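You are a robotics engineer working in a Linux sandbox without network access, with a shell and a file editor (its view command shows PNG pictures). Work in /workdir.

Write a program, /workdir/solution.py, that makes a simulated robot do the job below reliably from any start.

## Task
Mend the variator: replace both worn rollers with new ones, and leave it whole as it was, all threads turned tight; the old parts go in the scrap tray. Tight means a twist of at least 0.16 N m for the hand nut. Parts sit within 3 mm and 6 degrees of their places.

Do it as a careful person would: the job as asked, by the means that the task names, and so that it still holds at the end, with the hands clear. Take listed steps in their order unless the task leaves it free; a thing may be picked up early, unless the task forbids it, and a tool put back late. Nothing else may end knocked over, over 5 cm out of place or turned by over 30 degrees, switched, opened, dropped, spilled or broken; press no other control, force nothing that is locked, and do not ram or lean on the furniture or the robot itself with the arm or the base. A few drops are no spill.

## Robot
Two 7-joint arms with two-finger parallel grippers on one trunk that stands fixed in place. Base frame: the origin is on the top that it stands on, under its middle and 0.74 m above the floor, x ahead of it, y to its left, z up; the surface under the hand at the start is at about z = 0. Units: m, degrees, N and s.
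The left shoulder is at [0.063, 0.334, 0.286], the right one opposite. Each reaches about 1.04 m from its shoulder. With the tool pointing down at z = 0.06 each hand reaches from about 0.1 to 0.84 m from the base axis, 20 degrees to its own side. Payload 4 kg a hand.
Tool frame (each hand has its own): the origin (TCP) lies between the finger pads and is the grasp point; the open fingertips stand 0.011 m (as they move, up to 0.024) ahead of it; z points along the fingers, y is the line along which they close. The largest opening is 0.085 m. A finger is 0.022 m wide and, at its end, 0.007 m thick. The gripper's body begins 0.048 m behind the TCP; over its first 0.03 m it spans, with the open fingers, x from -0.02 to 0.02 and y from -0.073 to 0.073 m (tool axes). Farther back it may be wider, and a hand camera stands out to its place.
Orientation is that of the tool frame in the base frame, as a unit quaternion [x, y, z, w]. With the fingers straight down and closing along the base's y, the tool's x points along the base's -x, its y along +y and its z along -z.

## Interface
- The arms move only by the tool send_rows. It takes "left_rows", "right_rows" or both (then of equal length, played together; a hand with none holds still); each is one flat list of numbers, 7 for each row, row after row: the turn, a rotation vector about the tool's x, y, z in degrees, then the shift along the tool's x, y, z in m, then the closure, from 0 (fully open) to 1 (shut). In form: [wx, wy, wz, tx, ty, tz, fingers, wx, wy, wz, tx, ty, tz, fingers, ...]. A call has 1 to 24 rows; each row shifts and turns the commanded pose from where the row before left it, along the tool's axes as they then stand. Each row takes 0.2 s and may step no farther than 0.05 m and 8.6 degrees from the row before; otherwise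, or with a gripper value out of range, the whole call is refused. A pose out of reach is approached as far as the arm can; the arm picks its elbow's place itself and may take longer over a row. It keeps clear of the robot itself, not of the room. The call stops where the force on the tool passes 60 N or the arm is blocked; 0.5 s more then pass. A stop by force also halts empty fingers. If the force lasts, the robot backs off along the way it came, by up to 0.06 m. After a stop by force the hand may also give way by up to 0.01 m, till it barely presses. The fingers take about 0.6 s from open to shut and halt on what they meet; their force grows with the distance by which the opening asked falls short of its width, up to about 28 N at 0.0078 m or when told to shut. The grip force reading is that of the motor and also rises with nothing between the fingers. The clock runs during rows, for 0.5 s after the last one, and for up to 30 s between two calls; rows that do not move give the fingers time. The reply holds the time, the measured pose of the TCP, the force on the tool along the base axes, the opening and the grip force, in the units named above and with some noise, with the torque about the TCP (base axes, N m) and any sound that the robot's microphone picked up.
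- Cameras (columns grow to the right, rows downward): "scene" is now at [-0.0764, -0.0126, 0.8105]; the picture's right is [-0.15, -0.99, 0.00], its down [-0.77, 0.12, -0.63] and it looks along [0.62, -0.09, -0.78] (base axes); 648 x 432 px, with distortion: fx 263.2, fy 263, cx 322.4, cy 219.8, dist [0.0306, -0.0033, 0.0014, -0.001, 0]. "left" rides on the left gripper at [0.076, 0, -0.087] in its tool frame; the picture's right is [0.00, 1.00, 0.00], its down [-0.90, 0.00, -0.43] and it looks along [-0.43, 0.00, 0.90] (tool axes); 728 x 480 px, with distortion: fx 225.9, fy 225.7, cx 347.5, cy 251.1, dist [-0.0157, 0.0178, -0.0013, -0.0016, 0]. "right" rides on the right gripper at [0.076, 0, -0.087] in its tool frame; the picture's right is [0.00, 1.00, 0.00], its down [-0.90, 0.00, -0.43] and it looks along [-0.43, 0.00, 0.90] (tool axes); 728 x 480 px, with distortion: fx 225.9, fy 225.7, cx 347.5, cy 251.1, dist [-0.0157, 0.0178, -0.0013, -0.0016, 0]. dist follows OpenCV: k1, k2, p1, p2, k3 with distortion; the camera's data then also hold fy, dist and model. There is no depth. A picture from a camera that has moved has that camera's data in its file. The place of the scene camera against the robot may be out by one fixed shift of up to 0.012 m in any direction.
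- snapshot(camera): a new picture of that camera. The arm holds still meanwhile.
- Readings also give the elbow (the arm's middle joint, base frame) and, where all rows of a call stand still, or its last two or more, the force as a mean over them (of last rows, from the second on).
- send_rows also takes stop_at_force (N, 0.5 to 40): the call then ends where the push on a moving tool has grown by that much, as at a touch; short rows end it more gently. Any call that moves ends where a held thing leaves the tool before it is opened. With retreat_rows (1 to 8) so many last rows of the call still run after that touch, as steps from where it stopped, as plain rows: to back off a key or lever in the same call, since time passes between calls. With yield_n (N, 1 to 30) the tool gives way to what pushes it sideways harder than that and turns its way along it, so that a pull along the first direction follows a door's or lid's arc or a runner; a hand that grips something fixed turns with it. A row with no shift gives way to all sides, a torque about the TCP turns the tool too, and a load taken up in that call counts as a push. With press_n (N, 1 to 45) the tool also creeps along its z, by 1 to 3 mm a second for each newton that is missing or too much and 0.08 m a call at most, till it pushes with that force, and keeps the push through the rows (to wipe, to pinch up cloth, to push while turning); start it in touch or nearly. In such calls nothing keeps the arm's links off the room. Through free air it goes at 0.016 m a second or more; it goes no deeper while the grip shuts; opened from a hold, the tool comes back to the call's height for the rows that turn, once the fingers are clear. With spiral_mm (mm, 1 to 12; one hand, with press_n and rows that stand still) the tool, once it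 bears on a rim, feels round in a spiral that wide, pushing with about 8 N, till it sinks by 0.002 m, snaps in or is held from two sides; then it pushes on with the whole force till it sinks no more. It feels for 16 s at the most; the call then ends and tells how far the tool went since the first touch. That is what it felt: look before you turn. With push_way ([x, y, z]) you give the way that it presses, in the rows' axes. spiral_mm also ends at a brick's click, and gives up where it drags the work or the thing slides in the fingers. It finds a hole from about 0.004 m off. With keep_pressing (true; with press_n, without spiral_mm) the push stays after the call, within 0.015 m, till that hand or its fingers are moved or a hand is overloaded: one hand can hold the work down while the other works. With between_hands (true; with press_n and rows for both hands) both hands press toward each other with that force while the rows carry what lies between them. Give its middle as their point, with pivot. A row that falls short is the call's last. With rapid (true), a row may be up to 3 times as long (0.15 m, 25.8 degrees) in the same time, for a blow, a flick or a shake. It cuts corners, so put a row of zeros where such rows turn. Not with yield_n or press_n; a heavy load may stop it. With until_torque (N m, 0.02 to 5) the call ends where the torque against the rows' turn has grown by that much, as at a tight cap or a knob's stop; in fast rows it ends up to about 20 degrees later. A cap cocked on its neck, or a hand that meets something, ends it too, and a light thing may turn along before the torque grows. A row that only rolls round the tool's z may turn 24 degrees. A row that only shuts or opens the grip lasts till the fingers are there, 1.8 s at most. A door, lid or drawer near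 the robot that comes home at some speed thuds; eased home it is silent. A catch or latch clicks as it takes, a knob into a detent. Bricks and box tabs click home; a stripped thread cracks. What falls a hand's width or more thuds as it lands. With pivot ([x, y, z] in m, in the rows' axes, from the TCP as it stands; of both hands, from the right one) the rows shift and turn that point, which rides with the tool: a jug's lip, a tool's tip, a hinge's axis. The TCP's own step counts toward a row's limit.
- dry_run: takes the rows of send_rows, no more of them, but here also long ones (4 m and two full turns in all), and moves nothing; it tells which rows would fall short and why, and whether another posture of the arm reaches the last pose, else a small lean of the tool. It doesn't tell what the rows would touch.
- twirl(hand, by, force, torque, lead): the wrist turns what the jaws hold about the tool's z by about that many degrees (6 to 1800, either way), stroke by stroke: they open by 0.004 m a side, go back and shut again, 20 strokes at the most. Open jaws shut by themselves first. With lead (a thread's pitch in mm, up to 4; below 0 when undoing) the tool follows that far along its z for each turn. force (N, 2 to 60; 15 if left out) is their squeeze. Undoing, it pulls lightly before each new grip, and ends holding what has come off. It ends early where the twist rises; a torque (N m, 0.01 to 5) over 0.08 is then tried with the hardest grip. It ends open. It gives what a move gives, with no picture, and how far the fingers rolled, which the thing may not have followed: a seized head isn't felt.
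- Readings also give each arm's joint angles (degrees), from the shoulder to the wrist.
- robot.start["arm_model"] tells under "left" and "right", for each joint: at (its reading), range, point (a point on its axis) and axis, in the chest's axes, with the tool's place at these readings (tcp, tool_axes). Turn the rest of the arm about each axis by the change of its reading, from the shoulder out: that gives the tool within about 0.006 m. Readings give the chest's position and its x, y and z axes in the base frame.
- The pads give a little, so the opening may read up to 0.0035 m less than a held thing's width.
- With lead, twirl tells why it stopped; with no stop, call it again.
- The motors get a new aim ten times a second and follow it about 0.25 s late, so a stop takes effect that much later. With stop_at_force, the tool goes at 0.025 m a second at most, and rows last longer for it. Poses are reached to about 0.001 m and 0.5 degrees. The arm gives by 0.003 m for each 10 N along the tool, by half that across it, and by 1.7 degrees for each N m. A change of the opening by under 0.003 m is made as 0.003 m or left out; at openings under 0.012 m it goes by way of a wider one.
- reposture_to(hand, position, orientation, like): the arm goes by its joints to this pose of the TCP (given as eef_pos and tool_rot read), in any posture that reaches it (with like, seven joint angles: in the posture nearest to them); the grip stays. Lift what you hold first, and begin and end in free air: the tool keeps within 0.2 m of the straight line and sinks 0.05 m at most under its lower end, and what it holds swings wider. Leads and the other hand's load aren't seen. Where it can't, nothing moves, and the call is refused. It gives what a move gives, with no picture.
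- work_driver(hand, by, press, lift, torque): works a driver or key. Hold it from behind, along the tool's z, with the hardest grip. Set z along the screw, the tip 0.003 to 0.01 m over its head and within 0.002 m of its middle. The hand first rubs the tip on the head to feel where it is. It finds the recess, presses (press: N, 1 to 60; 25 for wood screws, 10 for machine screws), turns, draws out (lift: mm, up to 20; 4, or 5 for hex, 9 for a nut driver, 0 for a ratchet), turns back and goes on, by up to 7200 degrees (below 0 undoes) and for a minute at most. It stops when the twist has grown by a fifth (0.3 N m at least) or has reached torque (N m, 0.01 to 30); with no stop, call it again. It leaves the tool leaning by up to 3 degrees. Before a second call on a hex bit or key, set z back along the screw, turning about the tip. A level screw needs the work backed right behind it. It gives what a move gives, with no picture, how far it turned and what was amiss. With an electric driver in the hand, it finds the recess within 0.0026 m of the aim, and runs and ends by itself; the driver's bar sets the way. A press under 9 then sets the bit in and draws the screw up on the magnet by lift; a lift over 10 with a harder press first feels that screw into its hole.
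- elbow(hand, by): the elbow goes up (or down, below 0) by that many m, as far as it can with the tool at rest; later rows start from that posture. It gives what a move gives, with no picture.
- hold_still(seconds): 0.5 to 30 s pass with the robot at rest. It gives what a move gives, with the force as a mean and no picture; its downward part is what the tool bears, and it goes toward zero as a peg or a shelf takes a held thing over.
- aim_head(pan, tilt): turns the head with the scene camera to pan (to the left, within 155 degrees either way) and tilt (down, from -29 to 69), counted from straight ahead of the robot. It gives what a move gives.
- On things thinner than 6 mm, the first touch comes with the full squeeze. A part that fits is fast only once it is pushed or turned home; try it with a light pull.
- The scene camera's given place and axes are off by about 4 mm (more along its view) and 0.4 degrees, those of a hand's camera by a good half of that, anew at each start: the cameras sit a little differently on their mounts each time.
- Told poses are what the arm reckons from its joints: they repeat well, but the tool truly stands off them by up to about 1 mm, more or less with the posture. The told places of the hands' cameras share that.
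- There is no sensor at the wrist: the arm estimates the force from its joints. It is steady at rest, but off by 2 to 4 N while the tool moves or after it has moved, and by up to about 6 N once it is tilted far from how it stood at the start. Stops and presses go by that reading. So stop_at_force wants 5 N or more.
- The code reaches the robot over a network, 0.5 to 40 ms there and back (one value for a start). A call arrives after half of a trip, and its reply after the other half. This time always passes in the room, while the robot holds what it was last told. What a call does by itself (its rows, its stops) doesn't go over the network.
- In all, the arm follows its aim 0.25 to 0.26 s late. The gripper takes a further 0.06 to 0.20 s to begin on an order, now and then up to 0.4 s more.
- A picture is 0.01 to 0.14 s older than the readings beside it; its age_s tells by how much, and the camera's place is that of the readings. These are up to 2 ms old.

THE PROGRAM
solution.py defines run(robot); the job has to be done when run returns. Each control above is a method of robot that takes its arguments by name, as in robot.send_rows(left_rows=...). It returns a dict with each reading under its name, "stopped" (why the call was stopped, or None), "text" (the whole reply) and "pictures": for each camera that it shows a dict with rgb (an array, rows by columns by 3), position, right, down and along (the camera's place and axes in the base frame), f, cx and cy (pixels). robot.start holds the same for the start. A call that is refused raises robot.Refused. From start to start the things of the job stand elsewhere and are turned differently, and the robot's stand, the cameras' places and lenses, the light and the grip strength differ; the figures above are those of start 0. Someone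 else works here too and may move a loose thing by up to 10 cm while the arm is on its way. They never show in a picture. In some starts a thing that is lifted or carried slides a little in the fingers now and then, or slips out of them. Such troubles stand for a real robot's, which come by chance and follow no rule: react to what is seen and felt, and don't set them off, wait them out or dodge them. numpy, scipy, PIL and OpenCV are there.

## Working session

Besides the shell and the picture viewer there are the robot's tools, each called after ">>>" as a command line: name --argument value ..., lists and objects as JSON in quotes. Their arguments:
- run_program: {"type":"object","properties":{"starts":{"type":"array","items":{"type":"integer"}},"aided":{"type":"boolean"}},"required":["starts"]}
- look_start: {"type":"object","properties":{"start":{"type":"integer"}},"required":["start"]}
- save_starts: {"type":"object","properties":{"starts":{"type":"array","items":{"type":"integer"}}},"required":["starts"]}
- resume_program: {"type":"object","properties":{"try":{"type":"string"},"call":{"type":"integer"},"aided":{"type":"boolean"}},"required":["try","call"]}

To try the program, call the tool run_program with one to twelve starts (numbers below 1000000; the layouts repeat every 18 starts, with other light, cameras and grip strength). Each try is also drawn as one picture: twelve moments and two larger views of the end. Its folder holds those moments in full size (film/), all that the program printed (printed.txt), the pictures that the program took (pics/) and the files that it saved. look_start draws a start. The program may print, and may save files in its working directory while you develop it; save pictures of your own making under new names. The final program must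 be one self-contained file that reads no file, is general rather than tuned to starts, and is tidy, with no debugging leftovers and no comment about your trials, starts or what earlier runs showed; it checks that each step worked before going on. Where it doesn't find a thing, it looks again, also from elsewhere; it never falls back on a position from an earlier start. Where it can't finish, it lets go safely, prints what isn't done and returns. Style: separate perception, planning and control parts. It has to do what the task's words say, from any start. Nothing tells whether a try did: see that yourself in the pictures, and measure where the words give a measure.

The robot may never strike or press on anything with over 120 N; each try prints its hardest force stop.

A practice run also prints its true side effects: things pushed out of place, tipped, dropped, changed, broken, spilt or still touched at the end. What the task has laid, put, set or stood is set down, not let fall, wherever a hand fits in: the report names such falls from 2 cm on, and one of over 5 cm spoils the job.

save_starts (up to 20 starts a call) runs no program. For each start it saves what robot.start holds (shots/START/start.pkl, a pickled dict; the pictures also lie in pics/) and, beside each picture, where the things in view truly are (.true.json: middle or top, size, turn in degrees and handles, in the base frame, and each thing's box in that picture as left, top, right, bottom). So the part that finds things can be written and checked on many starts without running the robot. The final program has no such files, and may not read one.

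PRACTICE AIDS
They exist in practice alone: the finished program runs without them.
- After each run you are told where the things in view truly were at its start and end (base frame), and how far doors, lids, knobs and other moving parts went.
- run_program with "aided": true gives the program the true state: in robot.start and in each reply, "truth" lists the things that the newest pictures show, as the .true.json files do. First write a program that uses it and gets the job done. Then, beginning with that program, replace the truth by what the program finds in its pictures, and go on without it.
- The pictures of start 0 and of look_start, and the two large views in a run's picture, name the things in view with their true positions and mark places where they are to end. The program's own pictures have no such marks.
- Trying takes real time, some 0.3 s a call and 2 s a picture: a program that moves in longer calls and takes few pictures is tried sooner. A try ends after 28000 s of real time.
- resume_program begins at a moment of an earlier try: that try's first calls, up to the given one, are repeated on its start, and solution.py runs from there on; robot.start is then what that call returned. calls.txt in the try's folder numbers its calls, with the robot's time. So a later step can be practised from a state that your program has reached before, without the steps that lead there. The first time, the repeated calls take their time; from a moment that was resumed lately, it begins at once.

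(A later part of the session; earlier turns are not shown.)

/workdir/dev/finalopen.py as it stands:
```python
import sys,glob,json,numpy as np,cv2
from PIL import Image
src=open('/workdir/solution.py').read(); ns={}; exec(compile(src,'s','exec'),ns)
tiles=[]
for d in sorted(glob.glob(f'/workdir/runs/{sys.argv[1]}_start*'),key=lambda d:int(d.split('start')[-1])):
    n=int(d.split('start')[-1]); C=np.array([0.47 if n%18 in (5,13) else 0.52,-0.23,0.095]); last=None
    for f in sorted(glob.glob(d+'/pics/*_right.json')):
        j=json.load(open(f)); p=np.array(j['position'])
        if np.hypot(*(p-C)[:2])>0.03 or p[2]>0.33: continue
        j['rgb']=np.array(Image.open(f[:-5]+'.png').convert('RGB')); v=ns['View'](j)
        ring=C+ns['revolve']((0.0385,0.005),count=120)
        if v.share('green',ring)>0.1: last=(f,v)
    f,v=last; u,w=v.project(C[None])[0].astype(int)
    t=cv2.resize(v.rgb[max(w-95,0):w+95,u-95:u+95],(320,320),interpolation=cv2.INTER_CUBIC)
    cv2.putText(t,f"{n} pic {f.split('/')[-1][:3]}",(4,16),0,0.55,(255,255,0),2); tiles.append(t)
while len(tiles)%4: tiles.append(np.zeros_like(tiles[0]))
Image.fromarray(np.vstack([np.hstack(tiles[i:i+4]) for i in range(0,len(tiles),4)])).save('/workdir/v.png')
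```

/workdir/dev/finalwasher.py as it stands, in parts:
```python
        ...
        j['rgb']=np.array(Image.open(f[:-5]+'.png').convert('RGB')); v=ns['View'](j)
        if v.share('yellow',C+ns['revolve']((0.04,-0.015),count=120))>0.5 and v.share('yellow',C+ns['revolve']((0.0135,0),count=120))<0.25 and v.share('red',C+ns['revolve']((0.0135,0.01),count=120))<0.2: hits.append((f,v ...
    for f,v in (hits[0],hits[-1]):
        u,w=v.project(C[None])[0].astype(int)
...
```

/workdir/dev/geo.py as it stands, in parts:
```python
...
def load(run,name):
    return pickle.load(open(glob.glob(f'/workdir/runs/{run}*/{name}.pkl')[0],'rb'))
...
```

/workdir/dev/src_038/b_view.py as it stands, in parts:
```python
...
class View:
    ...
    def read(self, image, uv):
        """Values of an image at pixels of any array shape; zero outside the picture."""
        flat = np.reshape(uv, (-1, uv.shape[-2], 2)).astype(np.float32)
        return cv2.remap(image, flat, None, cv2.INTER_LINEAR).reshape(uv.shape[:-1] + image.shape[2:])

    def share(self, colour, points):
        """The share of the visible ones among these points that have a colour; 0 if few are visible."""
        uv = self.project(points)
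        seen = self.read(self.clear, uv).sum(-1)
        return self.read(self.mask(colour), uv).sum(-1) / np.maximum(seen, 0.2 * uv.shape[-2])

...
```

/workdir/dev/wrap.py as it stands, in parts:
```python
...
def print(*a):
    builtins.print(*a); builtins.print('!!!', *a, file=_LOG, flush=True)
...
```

View /workdir/v.png

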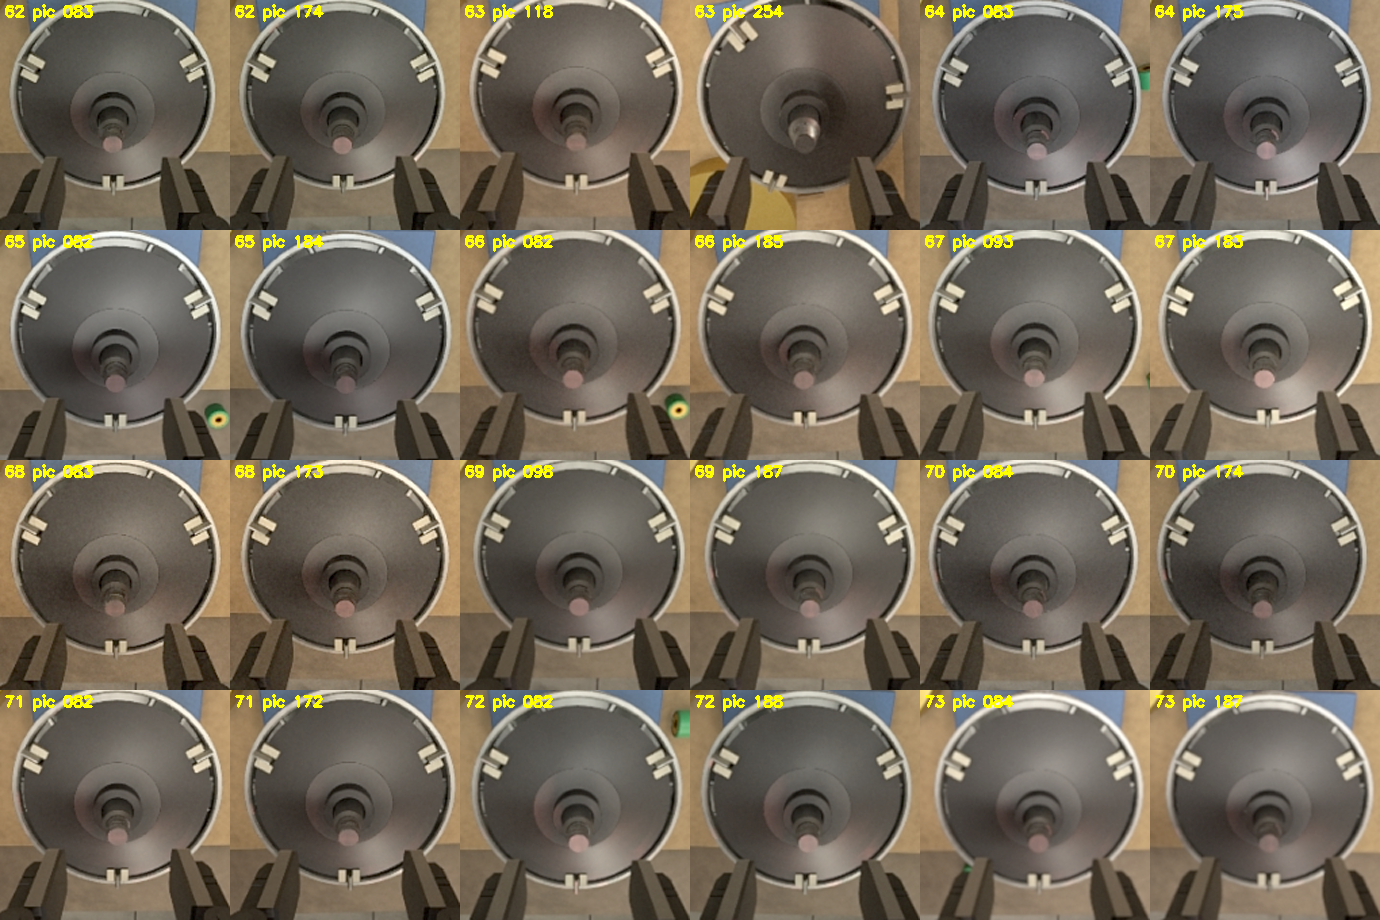

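```bash
cd /workdir; python - <<'EOF'
s=open('dev/finalwasher.py').read()
s=s.replace("if v.share('yellow',C+ns['revolve']((0.04,-0.015),count=120))>0.5 and v.share('yellow',C+ns['revolve']((0.0135,0),count=120))<0.25 and v.share('red',C+ns['revolve']((0.0135,0.01),count=120))<0.2:",
"if v.share('yellow',C+ns['revolve']((0.04,-0.015),count=120))>0.3 and v.share('yellow',C+ns['revolve']((0.0135,0),count=120))<0.45 and v.share('red',C+ns['revolve']((0.0135,0.01),count=120))<0.3:")
s=s.replace("for f,v in (hits[0],hits[-1]):","print(n,[h[0][-14:-11] for h in hits])\n    for f,v in (hits[:1]+hits[-1:]):")
open('dev/finalwasher.py','w').write(s)
EOF
python dev/finalwasher.py 039
```

```text
62 ['060', '203']
63 ['059', '284']
64 ['060', '203']
65 ['059', '212']
66 ['059', '213']
67 ['069', '211']
68 ['059', '201']
69 ['065', '215']
70 ['061', '202']
71 ['059', '200']
72 ['059', '216']
73 ['060', '215']
```

View /workdir/v.png

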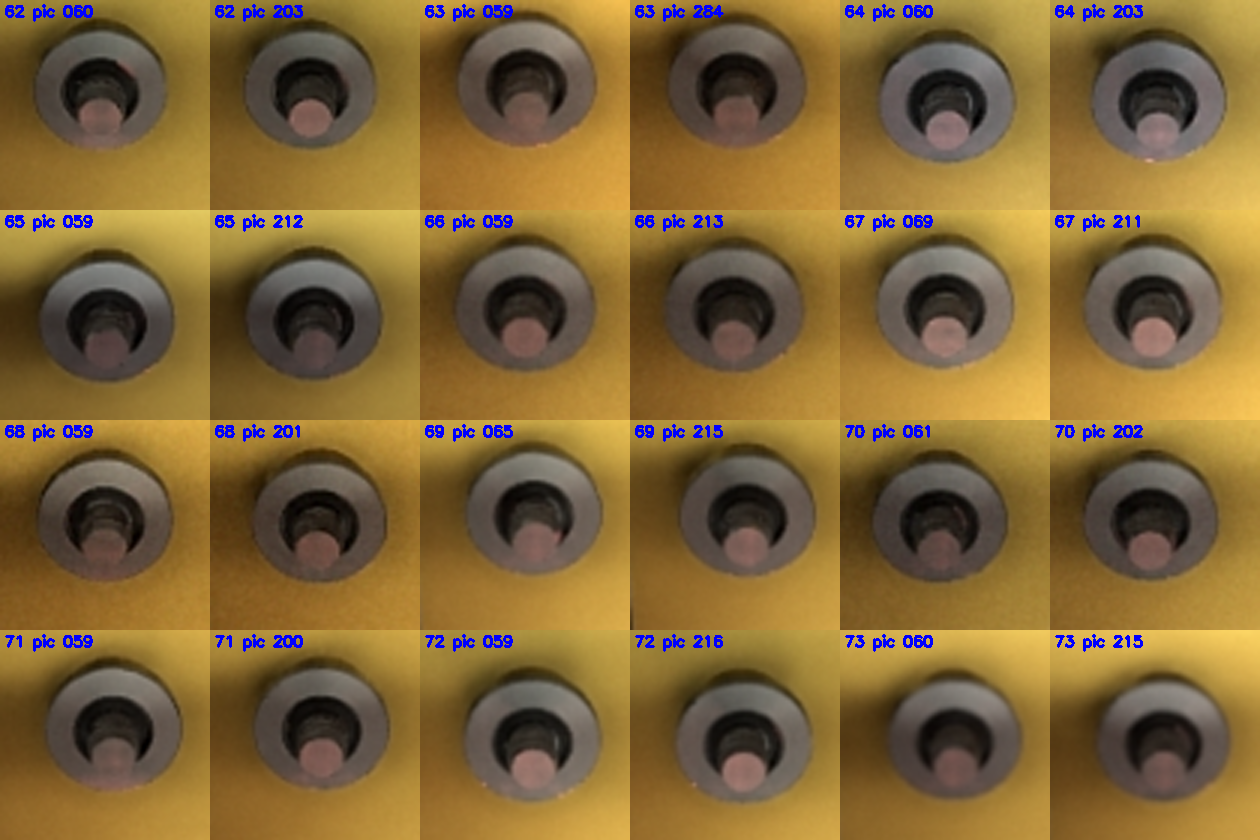

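>>> run_program --starts '[74,75,76,77,78,79,80,81,82,83,84,85]' --aided false

```text
start 74: the program ran to its end; ended at 427 s after 228 calls; force stops 0; side effects: none; picture: runs/040_start74/film.png
truly, at the start (base frame, m): fan pulley middle [0.52, -0.23, 0.053], turned 0.0 degrees; sliding pulley middle [0.52, -0.23, 0.089], turned 0.0 degrees; variator roller middle [0.641, -0.149, 0.02], turned 126.0 degrees; variator roller middle [0.625, -0.19, 0.02], turned 85.0 degrees; dust cover middle [0.52, -0.23, 0.116], turned 0.0 degrees; clamp washer middle [0.52, -0.23, 0.14], turned 0.0 degrees; hand nut middle [0.52, -0.23, 0.152], turned 0.0 degrees; scrap top [0.79, -0.08, 0.013], turned 0.0 degrees; variator stand middle [0.52, -0.23, 0.082], turned 0.0 degrees; variator leaflet middle [0.49, 0.144, 0.133], turned -5.0 degrees; variator board middle [0.52, -0.155, 0.011], turned 0.0 degrees
truly, at the end (base frame, m): fan pulley middle [0.52, -0.23, 0.053], turned -1.0 degrees; sliding pulley middle [0.521, -0.23, 0.089], turned -3.0 degrees; variator roller middle [0.5, -0.262, 0.094], turned 57.0 degrees; variator roller middle [0.542, -0.197, 0.093], turned 57.0 degrees; dust cover middle [0.52, -0.23, 0.116], turned 0.0 degrees; clamp washer middle [0.52, -0.23, 0.14], turned -10.0 degrees; hand nut middle [0.52, -0.23, 0.152], turned 77.0 degrees; worn roller middle [0.817, -0.08, 0.025], turned 0.0 degrees; worn roller middle [0.777, -0.08, 0.024], turned -180.0 degrees; scrap top [0.79, -0.08, 0.013], turned 0.0 degrees; scrap tray middle [0.79, -0.08, 0.024], turned 0.0 degrees; variator leaflet middle [0.49, 0.144, 0.133], turned -5.0 degrees; variator board middle [0.52, -0.155, 0.011], turned 0.0 degrees; variator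 stand middle [0.52, -0.23, 0.082], turned 0.0 degrees
The variator is mended.

start 75: the program ran to its end; ended at 489 s after 261 calls; force stops 0; side effects: none; picture: runs/040_start75/film.png
truly, at the start (base frame, m): fan pulley middle [0.52, -0.23, 0.053], turned 0.0 degrees; sliding pulley middle [0.52, -0.23, 0.089], turned 0.0 degrees; variator roller middle [0.64, -0.148, 0.02], turned -132.0 degrees; variator roller middle [0.696, -0.313, 0.02], turned -41.0 degrees; dust cover middle [0.52, -0.23, 0.116], turned 0.0 degrees; clamp washer middle [0.52, -0.23, 0.14], turned 0.0 degrees; hand nut middle [0.52, -0.23, 0.152], turned 0.0 degrees; scrap top [0.79, -0.08, 0.013], turned 0.0 degrees; variator leaflet middle [0.581, 0.148, 0.133], turned -3.0 degrees
truly, at the end (base frame, m): fan pulley middle [0.519, -0.229, 0.053], turned 2.0 degrees; sliding pulley middle [0.519, -0.229, 0.089], turned 2.0 degrees; variator roller middle [0.538, -0.195, 0.093], turned -118.0 degrees; variator roller middle [0.501, -0.263, 0.093], turned -118.0 degrees; dust cover middle [0.519, -0.23, 0.116], turned 0.0 degrees; clamp washer middle [0.519, -0.23, 0.14], turned 0.0 degrees; hand nut middle [0.519, -0.229, 0.152], turned 71.0 degrees; worn roller middle [0.821, -0.098, 0.025], turned 0.0 degrees; worn roller middle [0.79, -0.08, 0.024], turned -180.0 degrees; scrap top [0.79, -0.08, 0.013], turned 0.0 degrees; scrap tray middle [0.79, -0.08, 0.024], turned 0.0 degrees; variator leaflet middle [0.581, 0.148, 0.133], turned -3.0 degrees; variator board middle [0.52, -0.155, 0.011], turned 0.0 degrees; variator stand middle [0.519, -0.229, 0.082], turned 0.0 degrees
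Trying again: the dust cover slipped out of the fingers.
The variator is mended.

start 76: the program ran to its end; ended at 449 s after 250 calls; force stops 0; side effects: none; picture: runs/040_start76/film.png
truly, at the start (base frame, m): fan pulley middle [0.52, -0.23, 0.053], turned 0.0 degrees; sliding pulley middle [0.52, -0.23, 0.089], turned 0.0 degrees; variator roller middle [0.652, -0.221, 0.02], turned -120.0 degrees; variator roller middle [0.698, -0.235, 0.02], turned -57.0 degrees; dust cover middle [0.52, -0.23, 0.116], turned 0.0 degrees; clamp washer middle [0.52, -0.23, 0.14], turned 0.0 degrees; hand nut middle [0.52, -0.23, 0.152], turned 0.0 degrees; scrap top [0.79, -0.08, 0.013], turned 0.0 degrees; variator leaflet middle [0.511, 0.148, 0.133], turned 7.0 degrees; variator board middle [0.52, -0.155, 0.011], turned 0.0 degrees; variator stand middle [0.52, -0.23, 0.082], turned 0.0 degrees
truly, at the end (base frame, m): fan pulley middle [0.52, -0.23, 0.053], turned 0.0 degrees; sliding pulley middle [0.52, -0.229, 0.089], turned 0.0 degrees; variator roller middle [0.54, -0.195, 0.093], turned -120.0 degrees; variator roller middle [0.501, -0.262, 0.094], turned -120.0 degrees; dust cover middle [0.519, -0.23, 0.116], turned 0.0 degrees; clamp washer middle [0.52, -0.229, 0.14], turned -2.0 degrees; hand nut middle [0.52, -0.23, 0.152], turned 79.0 degrees; worn roller middle [0.82, -0.097, 0.025], turned 0.0 degrees; worn roller middle [0.79, -0.079, 0.024], turned -180.0 degrees; scrap top [0.79, -0.08, 0.013], turned 0.0 degrees; scrap tray middle [0.79, -0.08, 0.024], turned 0.0 degrees; variator leaflet middle [0.511, 0.148, 0.133], turned 7.0 degrees; variator board middle [0.52, -0.155, 0.011], turned 0.0 degrees; variator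 stand middle [0.52, -0.23, 0.082], turned 0.0 degrees
The variator is mended.

start 77: the program ran to its end; ended at 463 s after 243 calls; force stops 0; side effects: none; picture: runs/040_start77/film.png
truly, at the start (base frame, m): fan pulley middle [0.47, -0.23, 0.053], turned 0.0 degrees; sliding pulley middle [0.47, -0.23, 0.089], turned 0.0 degrees; variator roller middle [0.586, -0.158, 0.02], turned -70.0 degrees; variator roller middle [0.665, -0.304, 0.02], turned 44.0 degrees; dust cover middle [0.47, -0.23, 0.116], turned 0.0 degrees; clamp washer middle [0.47, -0.23, 0.14], turned 0.0 degrees; hand nut middle [0.47, -0.23, 0.152], turned 0.0 degrees; scrap top [0.74, -0.08, 0.013], turned 0.0 degrees; variator leaflet middle [0.538, 0.154, 0.133], turned -1.0 degrees; variator stand middle [0.47, -0.23, 0.082], turned 0.0 degrees
truly, at the end (base frame, m): fan pulley middle [0.47, -0.231, 0.053], turned 0.0 degrees; sliding pulley middle [0.469, -0.231, 0.089], turned 0.0 degrees; variator roller middle [0.489, -0.198, 0.094], turned 60.0 degrees; variator roller middle [0.45, -0.264, 0.094], turned 60.0 degrees; dust cover middle [0.469, -0.231, 0.116], turned 0.0 degrees; clamp washer middle [0.469, -0.231, 0.14], turned 0.0 degrees; hand nut middle [0.47, -0.231, 0.152], turned 80.0 degrees; worn roller middle [0.721, -0.1, 0.025], turned 0.0 degrees; worn roller middle [0.767, -0.082, 0.024], turned -164.0 degrees; scrap top [0.74, -0.081, 0.013], turned 0.0 degrees; scrap tray middle [0.74, -0.081, 0.024], turned 0.0 degrees; variator leaflet middle [0.538, 0.154, 0.133], turned -1.0 degrees; variator board middle [0.47, -0.156, 0.011], turned 0.0 degrees; variator stand middle [0.47, -0.231, 0.082], turned 0.0 degrees
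The variator is mended.

start 78: the program ran to its end; ended at 470 s after 253 calls; force stops 0; side effects: none; picture: runs/040_start78/film.png
truly, at the start (base frame, m): fan pulley middle [0.52, -0.23, 0.053], turned 0.0 degrees; sliding pulley middle [0.52, -0.23, 0.089], turned 0.0 degrees; variator roller middle [0.723, -0.16, 0.02], turned 95.0 degrees; variator roller middle [0.471, -0.353, 0.009], turned -178.0 degrees; dust cover middle [0.52, -0.23, 0.116], turned 0.0 degrees; clamp washer middle [0.52, -0.23, 0.14], turned 0.0 degrees; hand nut middle [0.52, -0.23, 0.152], turned 0.0 degrees; scrap top [0.79, -0.08, 0.013], turned 0.0 degrees; variator leaflet middle [0.579, 0.161, 0.133], turned -11.0 degrees; variator stand middle [0.52, -0.23, 0.082], turned 0.0 degrees; variator board middle [0.52, -0.155, 0.011], turned 0.0 degrees
truly, at the end (base frame, m): fan pulley middle [0.52, -0.23, 0.053], turned 1.0 degrees; sliding pulley middle [0.52, -0.231, 0.089], turned 1.0 degrees; variator roller middle [0.539, -0.197, 0.093], turned -119.0 degrees; variator roller middle [0.501, -0.263, 0.093], turned -119.0 degrees; dust cover middle [0.52, -0.23, 0.116], turned 0.0 degrees; clamp washer middle [0.52, -0.23, 0.14], turned 6.0 degrees; hand nut middle [0.52, -0.23, 0.152], turned 80.0 degrees; worn roller middle [0.81, -0.081, 0.025], turned 0.0 degrees; worn roller middle [0.778, -0.081, 0.024], turned -180.0 degrees; scrap top [0.79, -0.08, 0.013], turned 0.0 degrees; scrap tray middle [0.79, -0.08, 0.024], turned 0.0 degrees; variator board middle [0.52, -0.155, 0.011], turned 0.0 degrees; variator stand middle [0.52, -0.23, 0.082], turned 0.0 degrees; variator leaflet middle [0.579, 0.161, 0.133], turned -11.0 degrees
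The variator is mended.

start 79: the program ran to its end; ended at 492 s after 275 calls; force stops 0; side effects: none; picture: runs/040_start79/film.png
truly, at the start (base frame, m): fan pulley middle [0.52, -0.23, 0.053], turned 0.0 degrees; sliding pulley middle [0.52, -0.23, 0.089], turned 0.0 degrees; variator roller middle [0.711, -0.262, 0.021], turned 166.0 degrees; variator roller middle [0.73, -0.227, 0.02], turned 165.0 degrees; dust cover middle [0.52, -0.23, 0.116], turned 0.0 degrees; clamp washer middle [0.52, -0.23, 0.14], turned 0.0 degrees; hand nut middle [0.52, -0.23, 0.152], turned 0.0 degrees; scrap top [0.79, -0.08, 0.013], turned 0.0 degrees; variator leaflet middle [0.492, 0.154, 0.133], turned -2.0 degrees; variator board middle [0.52, -0.155, 0.011], turned 0.0 degrees; variator stand middle [0.52, -0.23, 0.082], turned 0.0 degrees
truly, at the end (base frame, m): fan pulley middle [0.519, -0.23, 0.053], turned 0.0 degrees; sliding pulley middle [0.519, -0.231, 0.089], turned 0.0 degrees; variator roller middle [0.538, -0.198, 0.093], turned -120.0 degrees; dust cover middle [0.52, -0.23, 0.116], turned 0.0 degrees; clamp washer middle [0.519, -0.23, 0.14], turned 11.0 degrees; hand nut middle [0.519, -0.23, 0.152], turned 70.0 degrees; worn roller middle [0.809, -0.081, 0.025], turned 0.0 degrees; worn roller middle [0.782, -0.081, 0.025], turned 180.0 degrees; scrap top [0.79, -0.08, 0.013], turned 0.0 degrees; scrap tray middle [0.79, -0.08, 0.024], turned 0.0 degrees; variator leaflet middle [0.492, 0.154, 0.133], turned -2.0 degrees; variator board middle [0.519, -0.155, 0.011], turned 0.0 degrees; variator stand middle [0.519, -0.23, 0.082], turned 0.0 degrees
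The variator is mended.

start 80: the program ran to its end; ended at 445 s after 237 calls; force stops 0; side effects: none; picture: runs/040_start80/film.png
truly, at the start (base frame, m): fan pulley middle [0.52, -0.23, 0.053], turned 0.0 degrees; sliding pulley middle [0.52, -0.23, 0.089], turned 0.0 degrees; variator roller middle [0.708, -0.286, 0.02], turned -68.0 degrees; variator roller middle [0.726, -0.155, 0.02], turned 61.0 degrees; dust cover middle [0.52, -0.23, 0.116], turned 0.0 degrees; clamp washer middle [0.52, -0.23, 0.14], turned 0.0 degrees; hand nut middle [0.52, -0.23, 0.152], turned 0.0 degrees; scrap top [0.79, -0.08, 0.013], turned 0.0 degrees; variator leaflet middle [0.564, 0.125, 0.133], turned -1.0 degrees; variator stand middle [0.52, -0.23, 0.082], turned 0.0 degrees; variator board middle [0.52, -0.155, 0.011], turned 0.0 degrees
truly, at the end (base frame, m): fan pulley middle [0.52, -0.23, 0.053], turned 0.0 degrees; sliding pulley middle [0.52, -0.23, 0.089], turned 2.0 degrees; variator roller middle [0.538, -0.197, 0.093], turned 62.0 degrees; variator roller middle [0.502, -0.264, 0.093], turned 62.0 degrees; dust cover middle [0.52, -0.23, 0.116], turned 0.0 degrees; clamp washer middle [0.52, -0.23, 0.14], turned 0.0 degrees; hand nut middle [0.52, -0.23, 0.152], turned 79.0 degrees; worn roller middle [0.808, -0.08, 0.025], turned 0.0 degrees; worn roller middle [0.778, -0.08, 0.024], turned -180.0 degrees; scrap top [0.79, -0.08, 0.013], turned 0.0 degrees; variator leaflet middle [0.564, 0.125, 0.133], turned -1.0 degrees; variator board middle [0.52, -0.155, 0.011], turned 0.0 degrees; variator stand middle [0.52, -0.23, 0.082], turned 0.0 degrees; scrap tray middle [0.79, -0.08, 0.024], turned 0.0 degrees
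The variator is mended.

start 81: the program ran to its end; ended at 470 s after 254 calls; force stops 0; side effects: none; picture: runs/040_start81/film.png
truly, at the start (base frame, m): fan pulley middle [0.52, -0.23, 0.053], turned 0.0 degrees; sliding pulley middle [0.52, -0.23, 0.089], turned 0.0 degrees; variator roller middle [0.719, -0.249, 0.02], turned 180.0 degrees; variator roller middle [0.714, -0.302, 0.02], turned 110.0 degrees; dust cover middle [0.52, -0.23, 0.116], turned 0.0 degrees; clamp washer middle [0.52, -0.23, 0.14], turned 0.0 degrees; hand nut middle [0.52, -0.23, 0.152], turned 0.0 degrees; scrap top [0.79, -0.08, 0.013], turned 0.0 degrees; variator leaflet middle [0.576, 0.137, 0.133], turned 4.0 degrees; variator board middle [0.52, -0.155, 0.011], turned 0.0 degrees; variator stand middle [0.52, -0.23, 0.082], turned 0.0 degrees
truly, at the end (base frame, m): fan pulley middle [0.52, -0.23, 0.053], turned 0.0 degrees; sliding pulley middle [0.52, -0.231, 0.089], turned -1.0 degrees; variator roller middle [0.501, -0.264, 0.094], turned 60.0 degrees; dust cover middle [0.52, -0.23, 0.116], turned 0.0 degrees; clamp washer middle [0.52, -0.23, 0.14], turned 0.0 degrees; hand nut middle [0.52, -0.23, 0.152], turned 81.0 degrees; worn roller middle [0.811, -0.082, 0.025], turned 0.0 degrees; worn roller middle [0.777, -0.081, 0.024], turned -179.0 degrees; scrap top [0.79, -0.08, 0.013], turned 0.0 degrees; variator leaflet middle [0.576, 0.137, 0.133], turned 4.0 degrees; variator board middle [0.52, -0.155, 0.011], turned 0.0 degrees; variator stand middle [0.52, -0.23, 0.082], turned 0.0 degrees; scrap tray middle [0.79, -0.08, 0.024], turned 0.0 degrees
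The variator is mended.

start 82: the program ran to its end; ended at 476 s after 255 calls; force stops 0; side effects: none; picture: runs/040_start82/film.png
truly, at the start (base frame, m): fan pulley middle [0.52, -0.23, 0.053], turned 0.0 degrees; sliding pulley middle [0.52, -0.23, 0.089], turned 0.0 degrees; variator roller middle [0.623, -0.229, 0.02], turned -160.0 degrees; variator roller middle [0.685, -0.175, 0.02], turned -143.0 degrees; dust cover middle [0.52, -0.23, 0.116], turned 0.0 degrees; clamp washer middle [0.52, -0.23, 0.14], turned 0.0 degrees; hand nut middle [0.52, -0.23, 0.152], turned 0.0 degrees; scrap top [0.79, -0.08, 0.013], turned 0.0 degrees; variator leaflet middle [0.514, 0.163, 0.133], turned 12.0 degrees; variator board middle [0.52, -0.155, 0.011], turned 0.0 degrees; variator stand middle [0.52, -0.23, 0.082], turned 0.0 degrees
truly, at the end (base frame, m): fan pulley middle [0.521, -0.231, 0.053], turned 0.0 degrees; sliding pulley middle [0.521, -0.231, 0.089], turned 0.0 degrees; variator roller middle [0.502, -0.264, 0.094], turned -120.0 degrees; variator roller middle [0.54, -0.198, 0.094], turned -120.0 degrees; dust cover middle [0.521, -0.23, 0.116], turned 0.0 degrees; clamp washer middle [0.52, -0.231, 0.14], turned 1.0 degrees; hand nut middle [0.52, -0.23, 0.152], turned 80.0 degrees; worn roller middle [0.811, -0.081, 0.025], turned 0.0 degrees; worn roller middle [0.778, -0.081, 0.024], turned -179.0 degrees; scrap top [0.79, -0.08, 0.013], turned 0.0 degrees; scrap tray middle [0.79, -0.08, 0.024], turned 0.0 degrees; variator stand middle [0.52, -0.23, 0.082], turned 0.0 degrees; variator board middle [0.52, -0.155, 0.011], turned 0.0 degrees; variator leaflet middle [0.514, 0.163, 0.133], turned 12.0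 degrees
The variator is mended.

start 83: the program ran to its end; ended at 436 s after 236 calls; force stops 0; side effects: none; picture: runs/040_start83/film.png
truly, at the start (base frame, m): fan pulley middle [0.52, -0.23, 0.053], turned 0.0 degrees; sliding pulley middle [0.52, -0.23, 0.089], turned 0.0 degrees; variator roller middle [0.633, -0.354, 0.009], turned 0.0 degrees; variator roller middle [0.726, -0.316, 0.02], turned 42.0 degrees; dust cover middle [0.52, -0.23, 0.116], turned 0.0 degrees; clamp washer middle [0.52, -0.23, 0.14], turned 0.0 degrees; hand nut middle [0.52, -0.23, 0.152], turned 0.0 degrees; scrap top [0.79, -0.08, 0.013], turned 0.0 degrees; variator leaflet middle [0.518, 0.148, 0.133], turned 0.0 degrees; variator stand middle [0.52, -0.23, 0.082], turned 0.0 degrees; variator board middle [0.52, -0.155, 0.011], turned 0.0 degrees
truly, at the end (base frame, m): fan pulley middle [0.52, -0.231, 0.053], turned 0.0 degrees; sliding pulley middle [0.52, -0.231, 0.089], turned 0.0 degrees; variator roller middle [0.539, -0.198, 0.094], turned 60.0 degrees; dust cover middle [0.52, -0.23, 0.116], turned 0.0 degrees; clamp washer middle [0.52, -0.23, 0.14], turned 0.0 degrees; hand nut middle [0.52, -0.231, 0.152], turned 78.0 degrees; worn roller middle [0.814, -0.081, 0.025], turned 1.0 degrees; worn roller middle [0.778, -0.082, 0.024], turned 180.0 degrees; scrap top [0.79, -0.081, 0.013], turned 0.0 degrees; scrap tray middle [0.79, -0.081, 0.024], turned 0.0 degrees; variator leaflet middle [0.518, 0.148, 0.133], turned 0.0 degrees; variator board middle [0.52, -0.156, 0.011], turned 0.0 degrees; variator stand middle [0.52, -0.231, 0.082], turned 0.0 degrees
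The variator is mended.

start 84: the program ran to its end; ended at 466 s after 247 calls; force stops 0; side effects: none; picture: runs/040_start84/film.png
truly, at the start (base frame, m): fan pulley middle [0.52, -0.23, 0.053], turned 0.0 degrees; sliding pulley middle [0.52, -0.23, 0.089], turned 0.0 degrees; variator roller middle [0.676, -0.138, 0.021], turned -62.0 degrees; variator roller middle [0.631, -0.346, 0.009], turned -169.0 degrees; dust cover middle [0.52, -0.23, 0.116], turned 0.0 degrees; clamp washer middle [0.52, -0.23, 0.14], turned 0.0 degrees; hand nut middle [0.52, -0.23, 0.152], turned 0.0 degrees; scrap top [0.79, -0.08, 0.013], turned 0.0 degrees; variator leaflet middle [0.586, 0.151, 0.133], turned 2.0 degrees; variator stand middle [0.52, -0.23, 0.082], turned 0.0 degrees; variator board middle [0.52, -0.155, 0.011], turned 0.0 degrees
truly, at the end (base frame, m): fan pulley middle [0.52, -0.23, 0.053], turned 0.0 degrees; sliding pulley middle [0.521, -0.23, 0.089], turned -2.0 degrees; variator roller middle [0.541, -0.197, 0.094], turned 58.0 degrees; dust cover middle [0.52, -0.23, 0.116], turned 1.0 degrees; clamp washer middle [0.52, -0.23, 0.14], turned 0.0 degrees; hand nut middle [0.52, -0.23, 0.152], turned 75.0 degrees; worn roller middle [0.825, -0.099, 0.025], turned 0.0 degrees; worn roller middle [0.793, -0.081, 0.025], turned -180.0 degrees; scrap top [0.79, -0.08, 0.013], turned 0.0 degrees; scrap tray middle [0.79, -0.08, 0.024], turned 0.0 degrees; variator stand middle [0.52, -0.23, 0.082], turned 0.0 degrees; variator board middle [0.52, -0.155, 0.011], turned 0.0 degrees; variator leaflet middle [0.586, 0.151, 0.133], turned 2.0 degrees
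The variator is mended.

start 85: the program ran to its end; ended at 445 s after 232 calls; force stops 0; side effects: none; picture: runs/040_start85/film.png
truly, at the start (base frame, m): fan pulley middle [0.47, -0.23, 0.053], turned 0.0 degrees; sliding pulley middle [0.47, -0.23, 0.089], turned 0.0 degrees; variator roller middle [0.595, -0.308, 0.02], turned -159.0 degrees; variator roller middle [0.358, -0.154, 0.02], turned 132.0 degrees; dust cover middle [0.47, -0.23, 0.116], turned 0.0 degrees; clamp washer middle [0.47, -0.23, 0.14], turned 0.0 degrees; hand nut middle [0.47, -0.23, 0.152], turned 0.0 degrees; scrap top [0.74, -0.08, 0.013], turned 0.0 degrees; variator leaflet middle [0.487, 0.147, 0.133], turned 4.0 degrees; variator stand middle [0.47, -0.23, 0.082], turned 0.0 degrees
truly, at the end (base frame, m): fan pulley middle [0.471, -0.23, 0.053], turned -1.0 degrees; sliding pulley middle [0.471, -0.23, 0.089], turned 0.0 degrees; variator roller middle [0.452, -0.263, 0.094], turned -120.0 degrees; variator roller middle [0.49, -0.198, 0.093], turned -120.0 degrees; dust cover middle [0.471, -0.229, 0.116], turned 0.0 degrees; clamp washer middle [0.47, -0.23, 0.14], turned 8.0 degrees; hand nut middle [0.471, -0.23, 0.152], turned 77.0 degrees; worn roller middle [0.709, -0.081, 0.025], turned 0.0 degrees; worn roller middle [0.741, -0.079, 0.024], turned 180.0 degrees; scrap top [0.74, -0.08, 0.013], turned 0.0 degrees; scrap tray middle [0.74, -0.08, 0.024], turned 0.0 degrees; variator leaflet middle [0.487, 0.147, 0.133], turned 4.0 degrees; variator board middle [0.47, -0.155, 0.011], turned 0.0 degrees; variator stand middle [0.471, -0.23, 0.082], turned 0.0 degrees
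The variator is mended.
```

```bash
cd /workdir; python dev/finalopen.py 040; for f in $(grep -l "T clamp washer" runs/0[23]*/log.txt | tail -42); do echo -n "$(dirname $f | cut -d/ -f2): "; grep -E "T clamp washer|^=== step" $f | sed -E 's/=== step ([0-9]+).*/|\1/; s/.*yaw ([-0-9.]+) tilt ([-0-9.]+)/\1/' | uniq | tr '\n' ' ' | sed -E 's/\.0//g' | cut -c1-200; echo; done
```

```text
023_start14: |0 |1 |2 |3 0 |4 |5 |6 |7 |8 

023_start15: |0 |1 |2 |3 0 |4 |5 |6 |7 |8 |9 1 2 |10 2 |11 

023_start16: |0 |1 |2 |3 0 |4 |5 |6 |7 |8 |9 0 |10 1 2 |11 

023_start17: |0 |1 |2 |3 0 |4 |5 |6 |7 |8 |9 0 -1 |10 |11 

024_start0: |0 |1 |2 |3 0 |4 

024_start1: |0 |1 |2 |3 0 

024_start11: |0 |1 |2 |3 0 

024_start13: |0 |1 |2 |3 0 

024_start2: |0 |1 |2 |3 0 

024_start3: |0 |1 |2 |3 0 |4 |5 |6 |7 |8 

025_start0: |0 |1 |2 |3 0 |4 

025_start13: |0 |1 |2 |3 -1 |4 |5 |6 |7 |8 

025_start2: |0 |1 |2 0 |3 0 |4 

025_start3: |0 |1 |2 |3 0 |4 |5 |6 |7 |8 |9 0 |10 |11 

025_start4: |0 |1 |2 0 |3 1 |4 |5 |6 |7 |8 

025_start5: |0 |1 |2 |3 0 |4 |5 |6 |7 |8 

027_start0: |0 |1 |2 |3 0 |4 |5 |6 |7 |8 |9 0 |10 0 |11 

027_start13: |0 |1 |2 |3 0 |4 |5 |6 |7 

027_start2: |0 |1 |2 0 |3 1 |4 |5 |6 |7 |8 |9 1 |10 |11 

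027_start4: |0 |1 |2 |3 0 |4 |5 |6 |7 

027_start6: |0 |1 |2 |3 1 |4 |5 |6 |7 |8 |9 0 1 |10 |11 

027_start7: |0 |1 |2 0 |3 0 |4 0 |5 |6 |7 |8 

028_start4: |7 |8 |9 0 |10 0 |11 

029_start4: |7 |8 |9 0 -1 0 |10 -1 |11 

030_start10: |0 |1 |10 1 0 

030_start12: |0 |1 0 -1 |10 -1 

030_start5: |0 |1 0 |10 -1 -2 

030_start8: |0 |1 0 |10 

030_start9: |0 |1 0 |10 

031_start14: |0 |1 0 |10 0 

031_start15: |0 |1 0 |10 

031_start16: |0 |1 |10 0 

031_start17: |0 |1 0 -1 

031_start3: |0 |1 1 |10 

031_start9: |0 |1 0 |10 

032_start9: |10 0 

037_start1: |0 |1 |2 |3 0 |4 |5 |6 |7 |8 |9 0 |10 |11 

037_start11: |0 |1 |2 |3 0 |4 |5 0 |6 |7 |8 |9 0 1 |10 |11 

037_start13: |0 |1 |2 |3 0 |4 |5 |6 

037_start16: |0 |1 |2 0 |3 -46 |4 |5 |6 |7 |8 |9 -46 |10 |11 

037_start4: |0 |1 |2 |3 0 |4 |5 |6 

037_start7: |0 |1 |2 0 |3 1 |4 |5 |6 |7 |8 |9 2 |10 2 |11 
```

View /workdir/v.png

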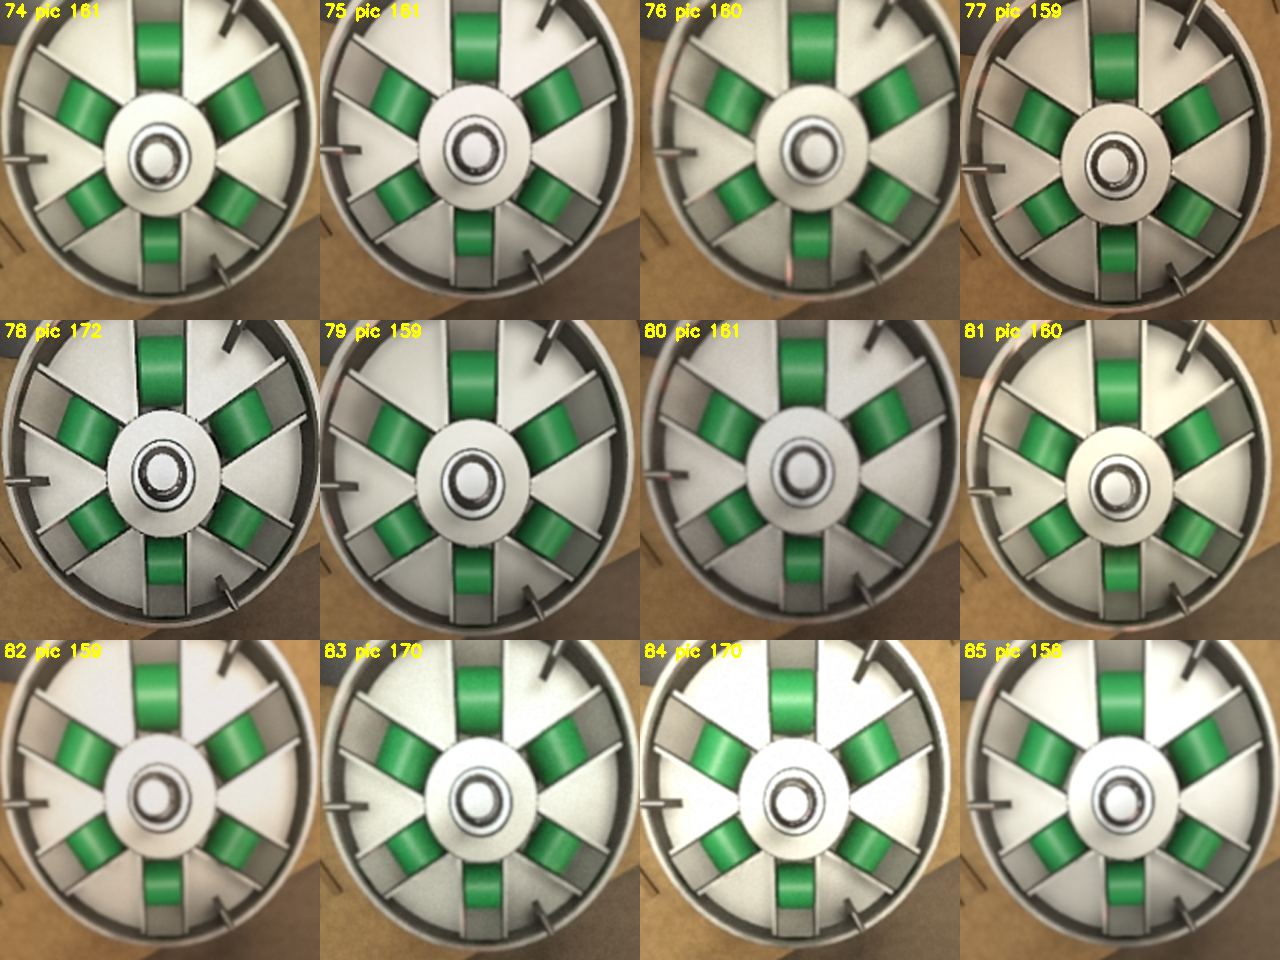

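```bash
cd /workdir; cat > dev/washertrack.py <<'EOF'
import sys,glob,json,numpy as np,cv2
from PIL import Image
src=open('/workdir/solution.py').read(); ns={}; exec(compile(src,'s','exec'),ns)
W=ns['WASHER']
for run in sys.argv[1:]:
    d='/workdir/runs/'+run; n=int(d.split('start')[-1]); C=np.array([0.47 if n%18 in (5,13) else 0.52,-0.23,0.143])
    out=[]; lastp=None
    for f in sorted(glob.glob(d+'/pics/*_right.json')):
        k=int(f.split('/')[-1][:3])
        if k<55: continue
        j=json.load(open(f)); j['rgb']=np.array(Image.open(f[:-5]+'.png').convert('RGB')); v=ns['View'](j)
        yaw=np.degrees(np.arctan2(j['right'][1],j['right'][0]))-90
        pose,q=ns['fit_flat'](v,W,0.009,C+[0.08,0.1,0],0.2)
        if q>0.7 and (lastp is None or np.linalg.norm(pose.p-lastp)>0.004 or j['position'][2]<0.19):
            out.append(f"{k}:{np.round(pose.p[:2]*1000).astype(int).tolist()} y{yaw:.0f} z{j['position'][2]:.2f}"); lastp=pose.p
    print(run,' | '.join(out))
EOF
python dev/washertrack.py 040_start74 040_start78 040_start79 040_start85 039_start65 039_start66 039_start70 040_start80 040_start81 040_start83 040_start77
```

```text
040_start74 128:[520, -226] y-180 z0.29 | 138:[516, -227] y-97 z0.29
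040_start78 70:[630, -66] y-90 z0.29 | 118:[629, -72] y-180 z0.23 | 159:[629, -68] y-179 z0.17 | 174:[631, -68] y-90 z0.18 | 202:[629, -69] y-90 z0.17
040_start79 71:[667, -143] y-90 z0.29 | 109:[520, -227] y-180 z0.29 | 126:[666, -141] y-180 z0.29 | 152:[520, -227] y-194 z0.29 | 161:[669, -146] y-90 z0.18 | 167:[666, -143] y-89 z0.29 | 176:[670, -145] y-90 z0.20 | 181:[666, -143] y-91 z0.31
040_start85 69:[610, -123] y-90 z0.29 | 145:[609, -121] y-157 z0.17 | 151:[468, -232] y-158 z0.29 | 160:[609, -123] y-90 z0.18 | 189:[611, -123] y-90 z0.16
039_start65 70:[672, -150] y-90 z0.29 | 132:[671, -149] y-139 z0.17 | 145:[519, -234] y-120 z0.29 | 157:[671, -148] y-180 z0.17 | 172:[671, -149] y-90 z0.18 | 200:[672, -150] y-90 z0.16
039_start66 70:[630, -66] y-90 z0.29 | 132:[632, -65] y-240 z0.17 | 157:[629, -62] y-180 z0.17 | 172:[632, -68] y-91 z0.18 | 201:[630, -69] y-90 z0.17
039_start70 72:[622, -56] y-90 z0.29 | 96:[517, -232] y-90 z0.29 | 111:[621, -55] y-180 z0.29 | 132:[622, -54] y-242 z0.17 | 160:[517, -231] y-118 z0.29 | 162:[621, -56] y-90 z0.18 | 191:[621, -56] y-90 z0.16
040_start80 70:[661, -53] y-90 z0.29 | 148:[661, -54] y-124 z0.17 | 163:[662, -54] y-90 z0.18 | 192:[661, -54] y-90 z0.17
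040_start81 71:[672, -157] y-90 z0.29 | 95:[514, -233] y-90 z0.29 | 127:[679, -150] y-180 z0.29 | 129:[516, -225] y-180 z0.29 | 131:[681, -155] y-175 z0.17 | 137:[517, -226] y-181 z0.29 | 144:[514, -230] y-120 z0.29 | 152:[515, -235] y-72 z0.29 | 162:[670, -151] y-90 z0.18 | 167:[672, -156] y-90 z0.29 | 176:[665, -153] y-90 z0.20 | 181:[672, -157] y-90 z0.31
040_start83 71:[670, -140] y-90 z0.29 | 125:[521, -226] y-180 z0.29 | 127:[673, -140] y-180 z0.29 | 132:[671, -140] y-137 z0.18 | 137:[520, -226] y-137 z0.29 | 157:[674, -141] y-180 z0.17 | 170:[518, -226] y-120 z0.29 | 172:[669, -140] y-90 z0.18 | 200:[670, -140] y-90 z0.16
040_start77 70:[616, -83] y-90 z0.29 | 117:[621, -80] y-180 z0.23 | 124:[468, -225] y-165 z0.29 | 126:[620, -80] y-165 z0.30 | 152:[465, -228] y-137 z0.29 | 161:[616, -82] y-90 z0.18 | 190:[618, -83] y-90 z0.17
```

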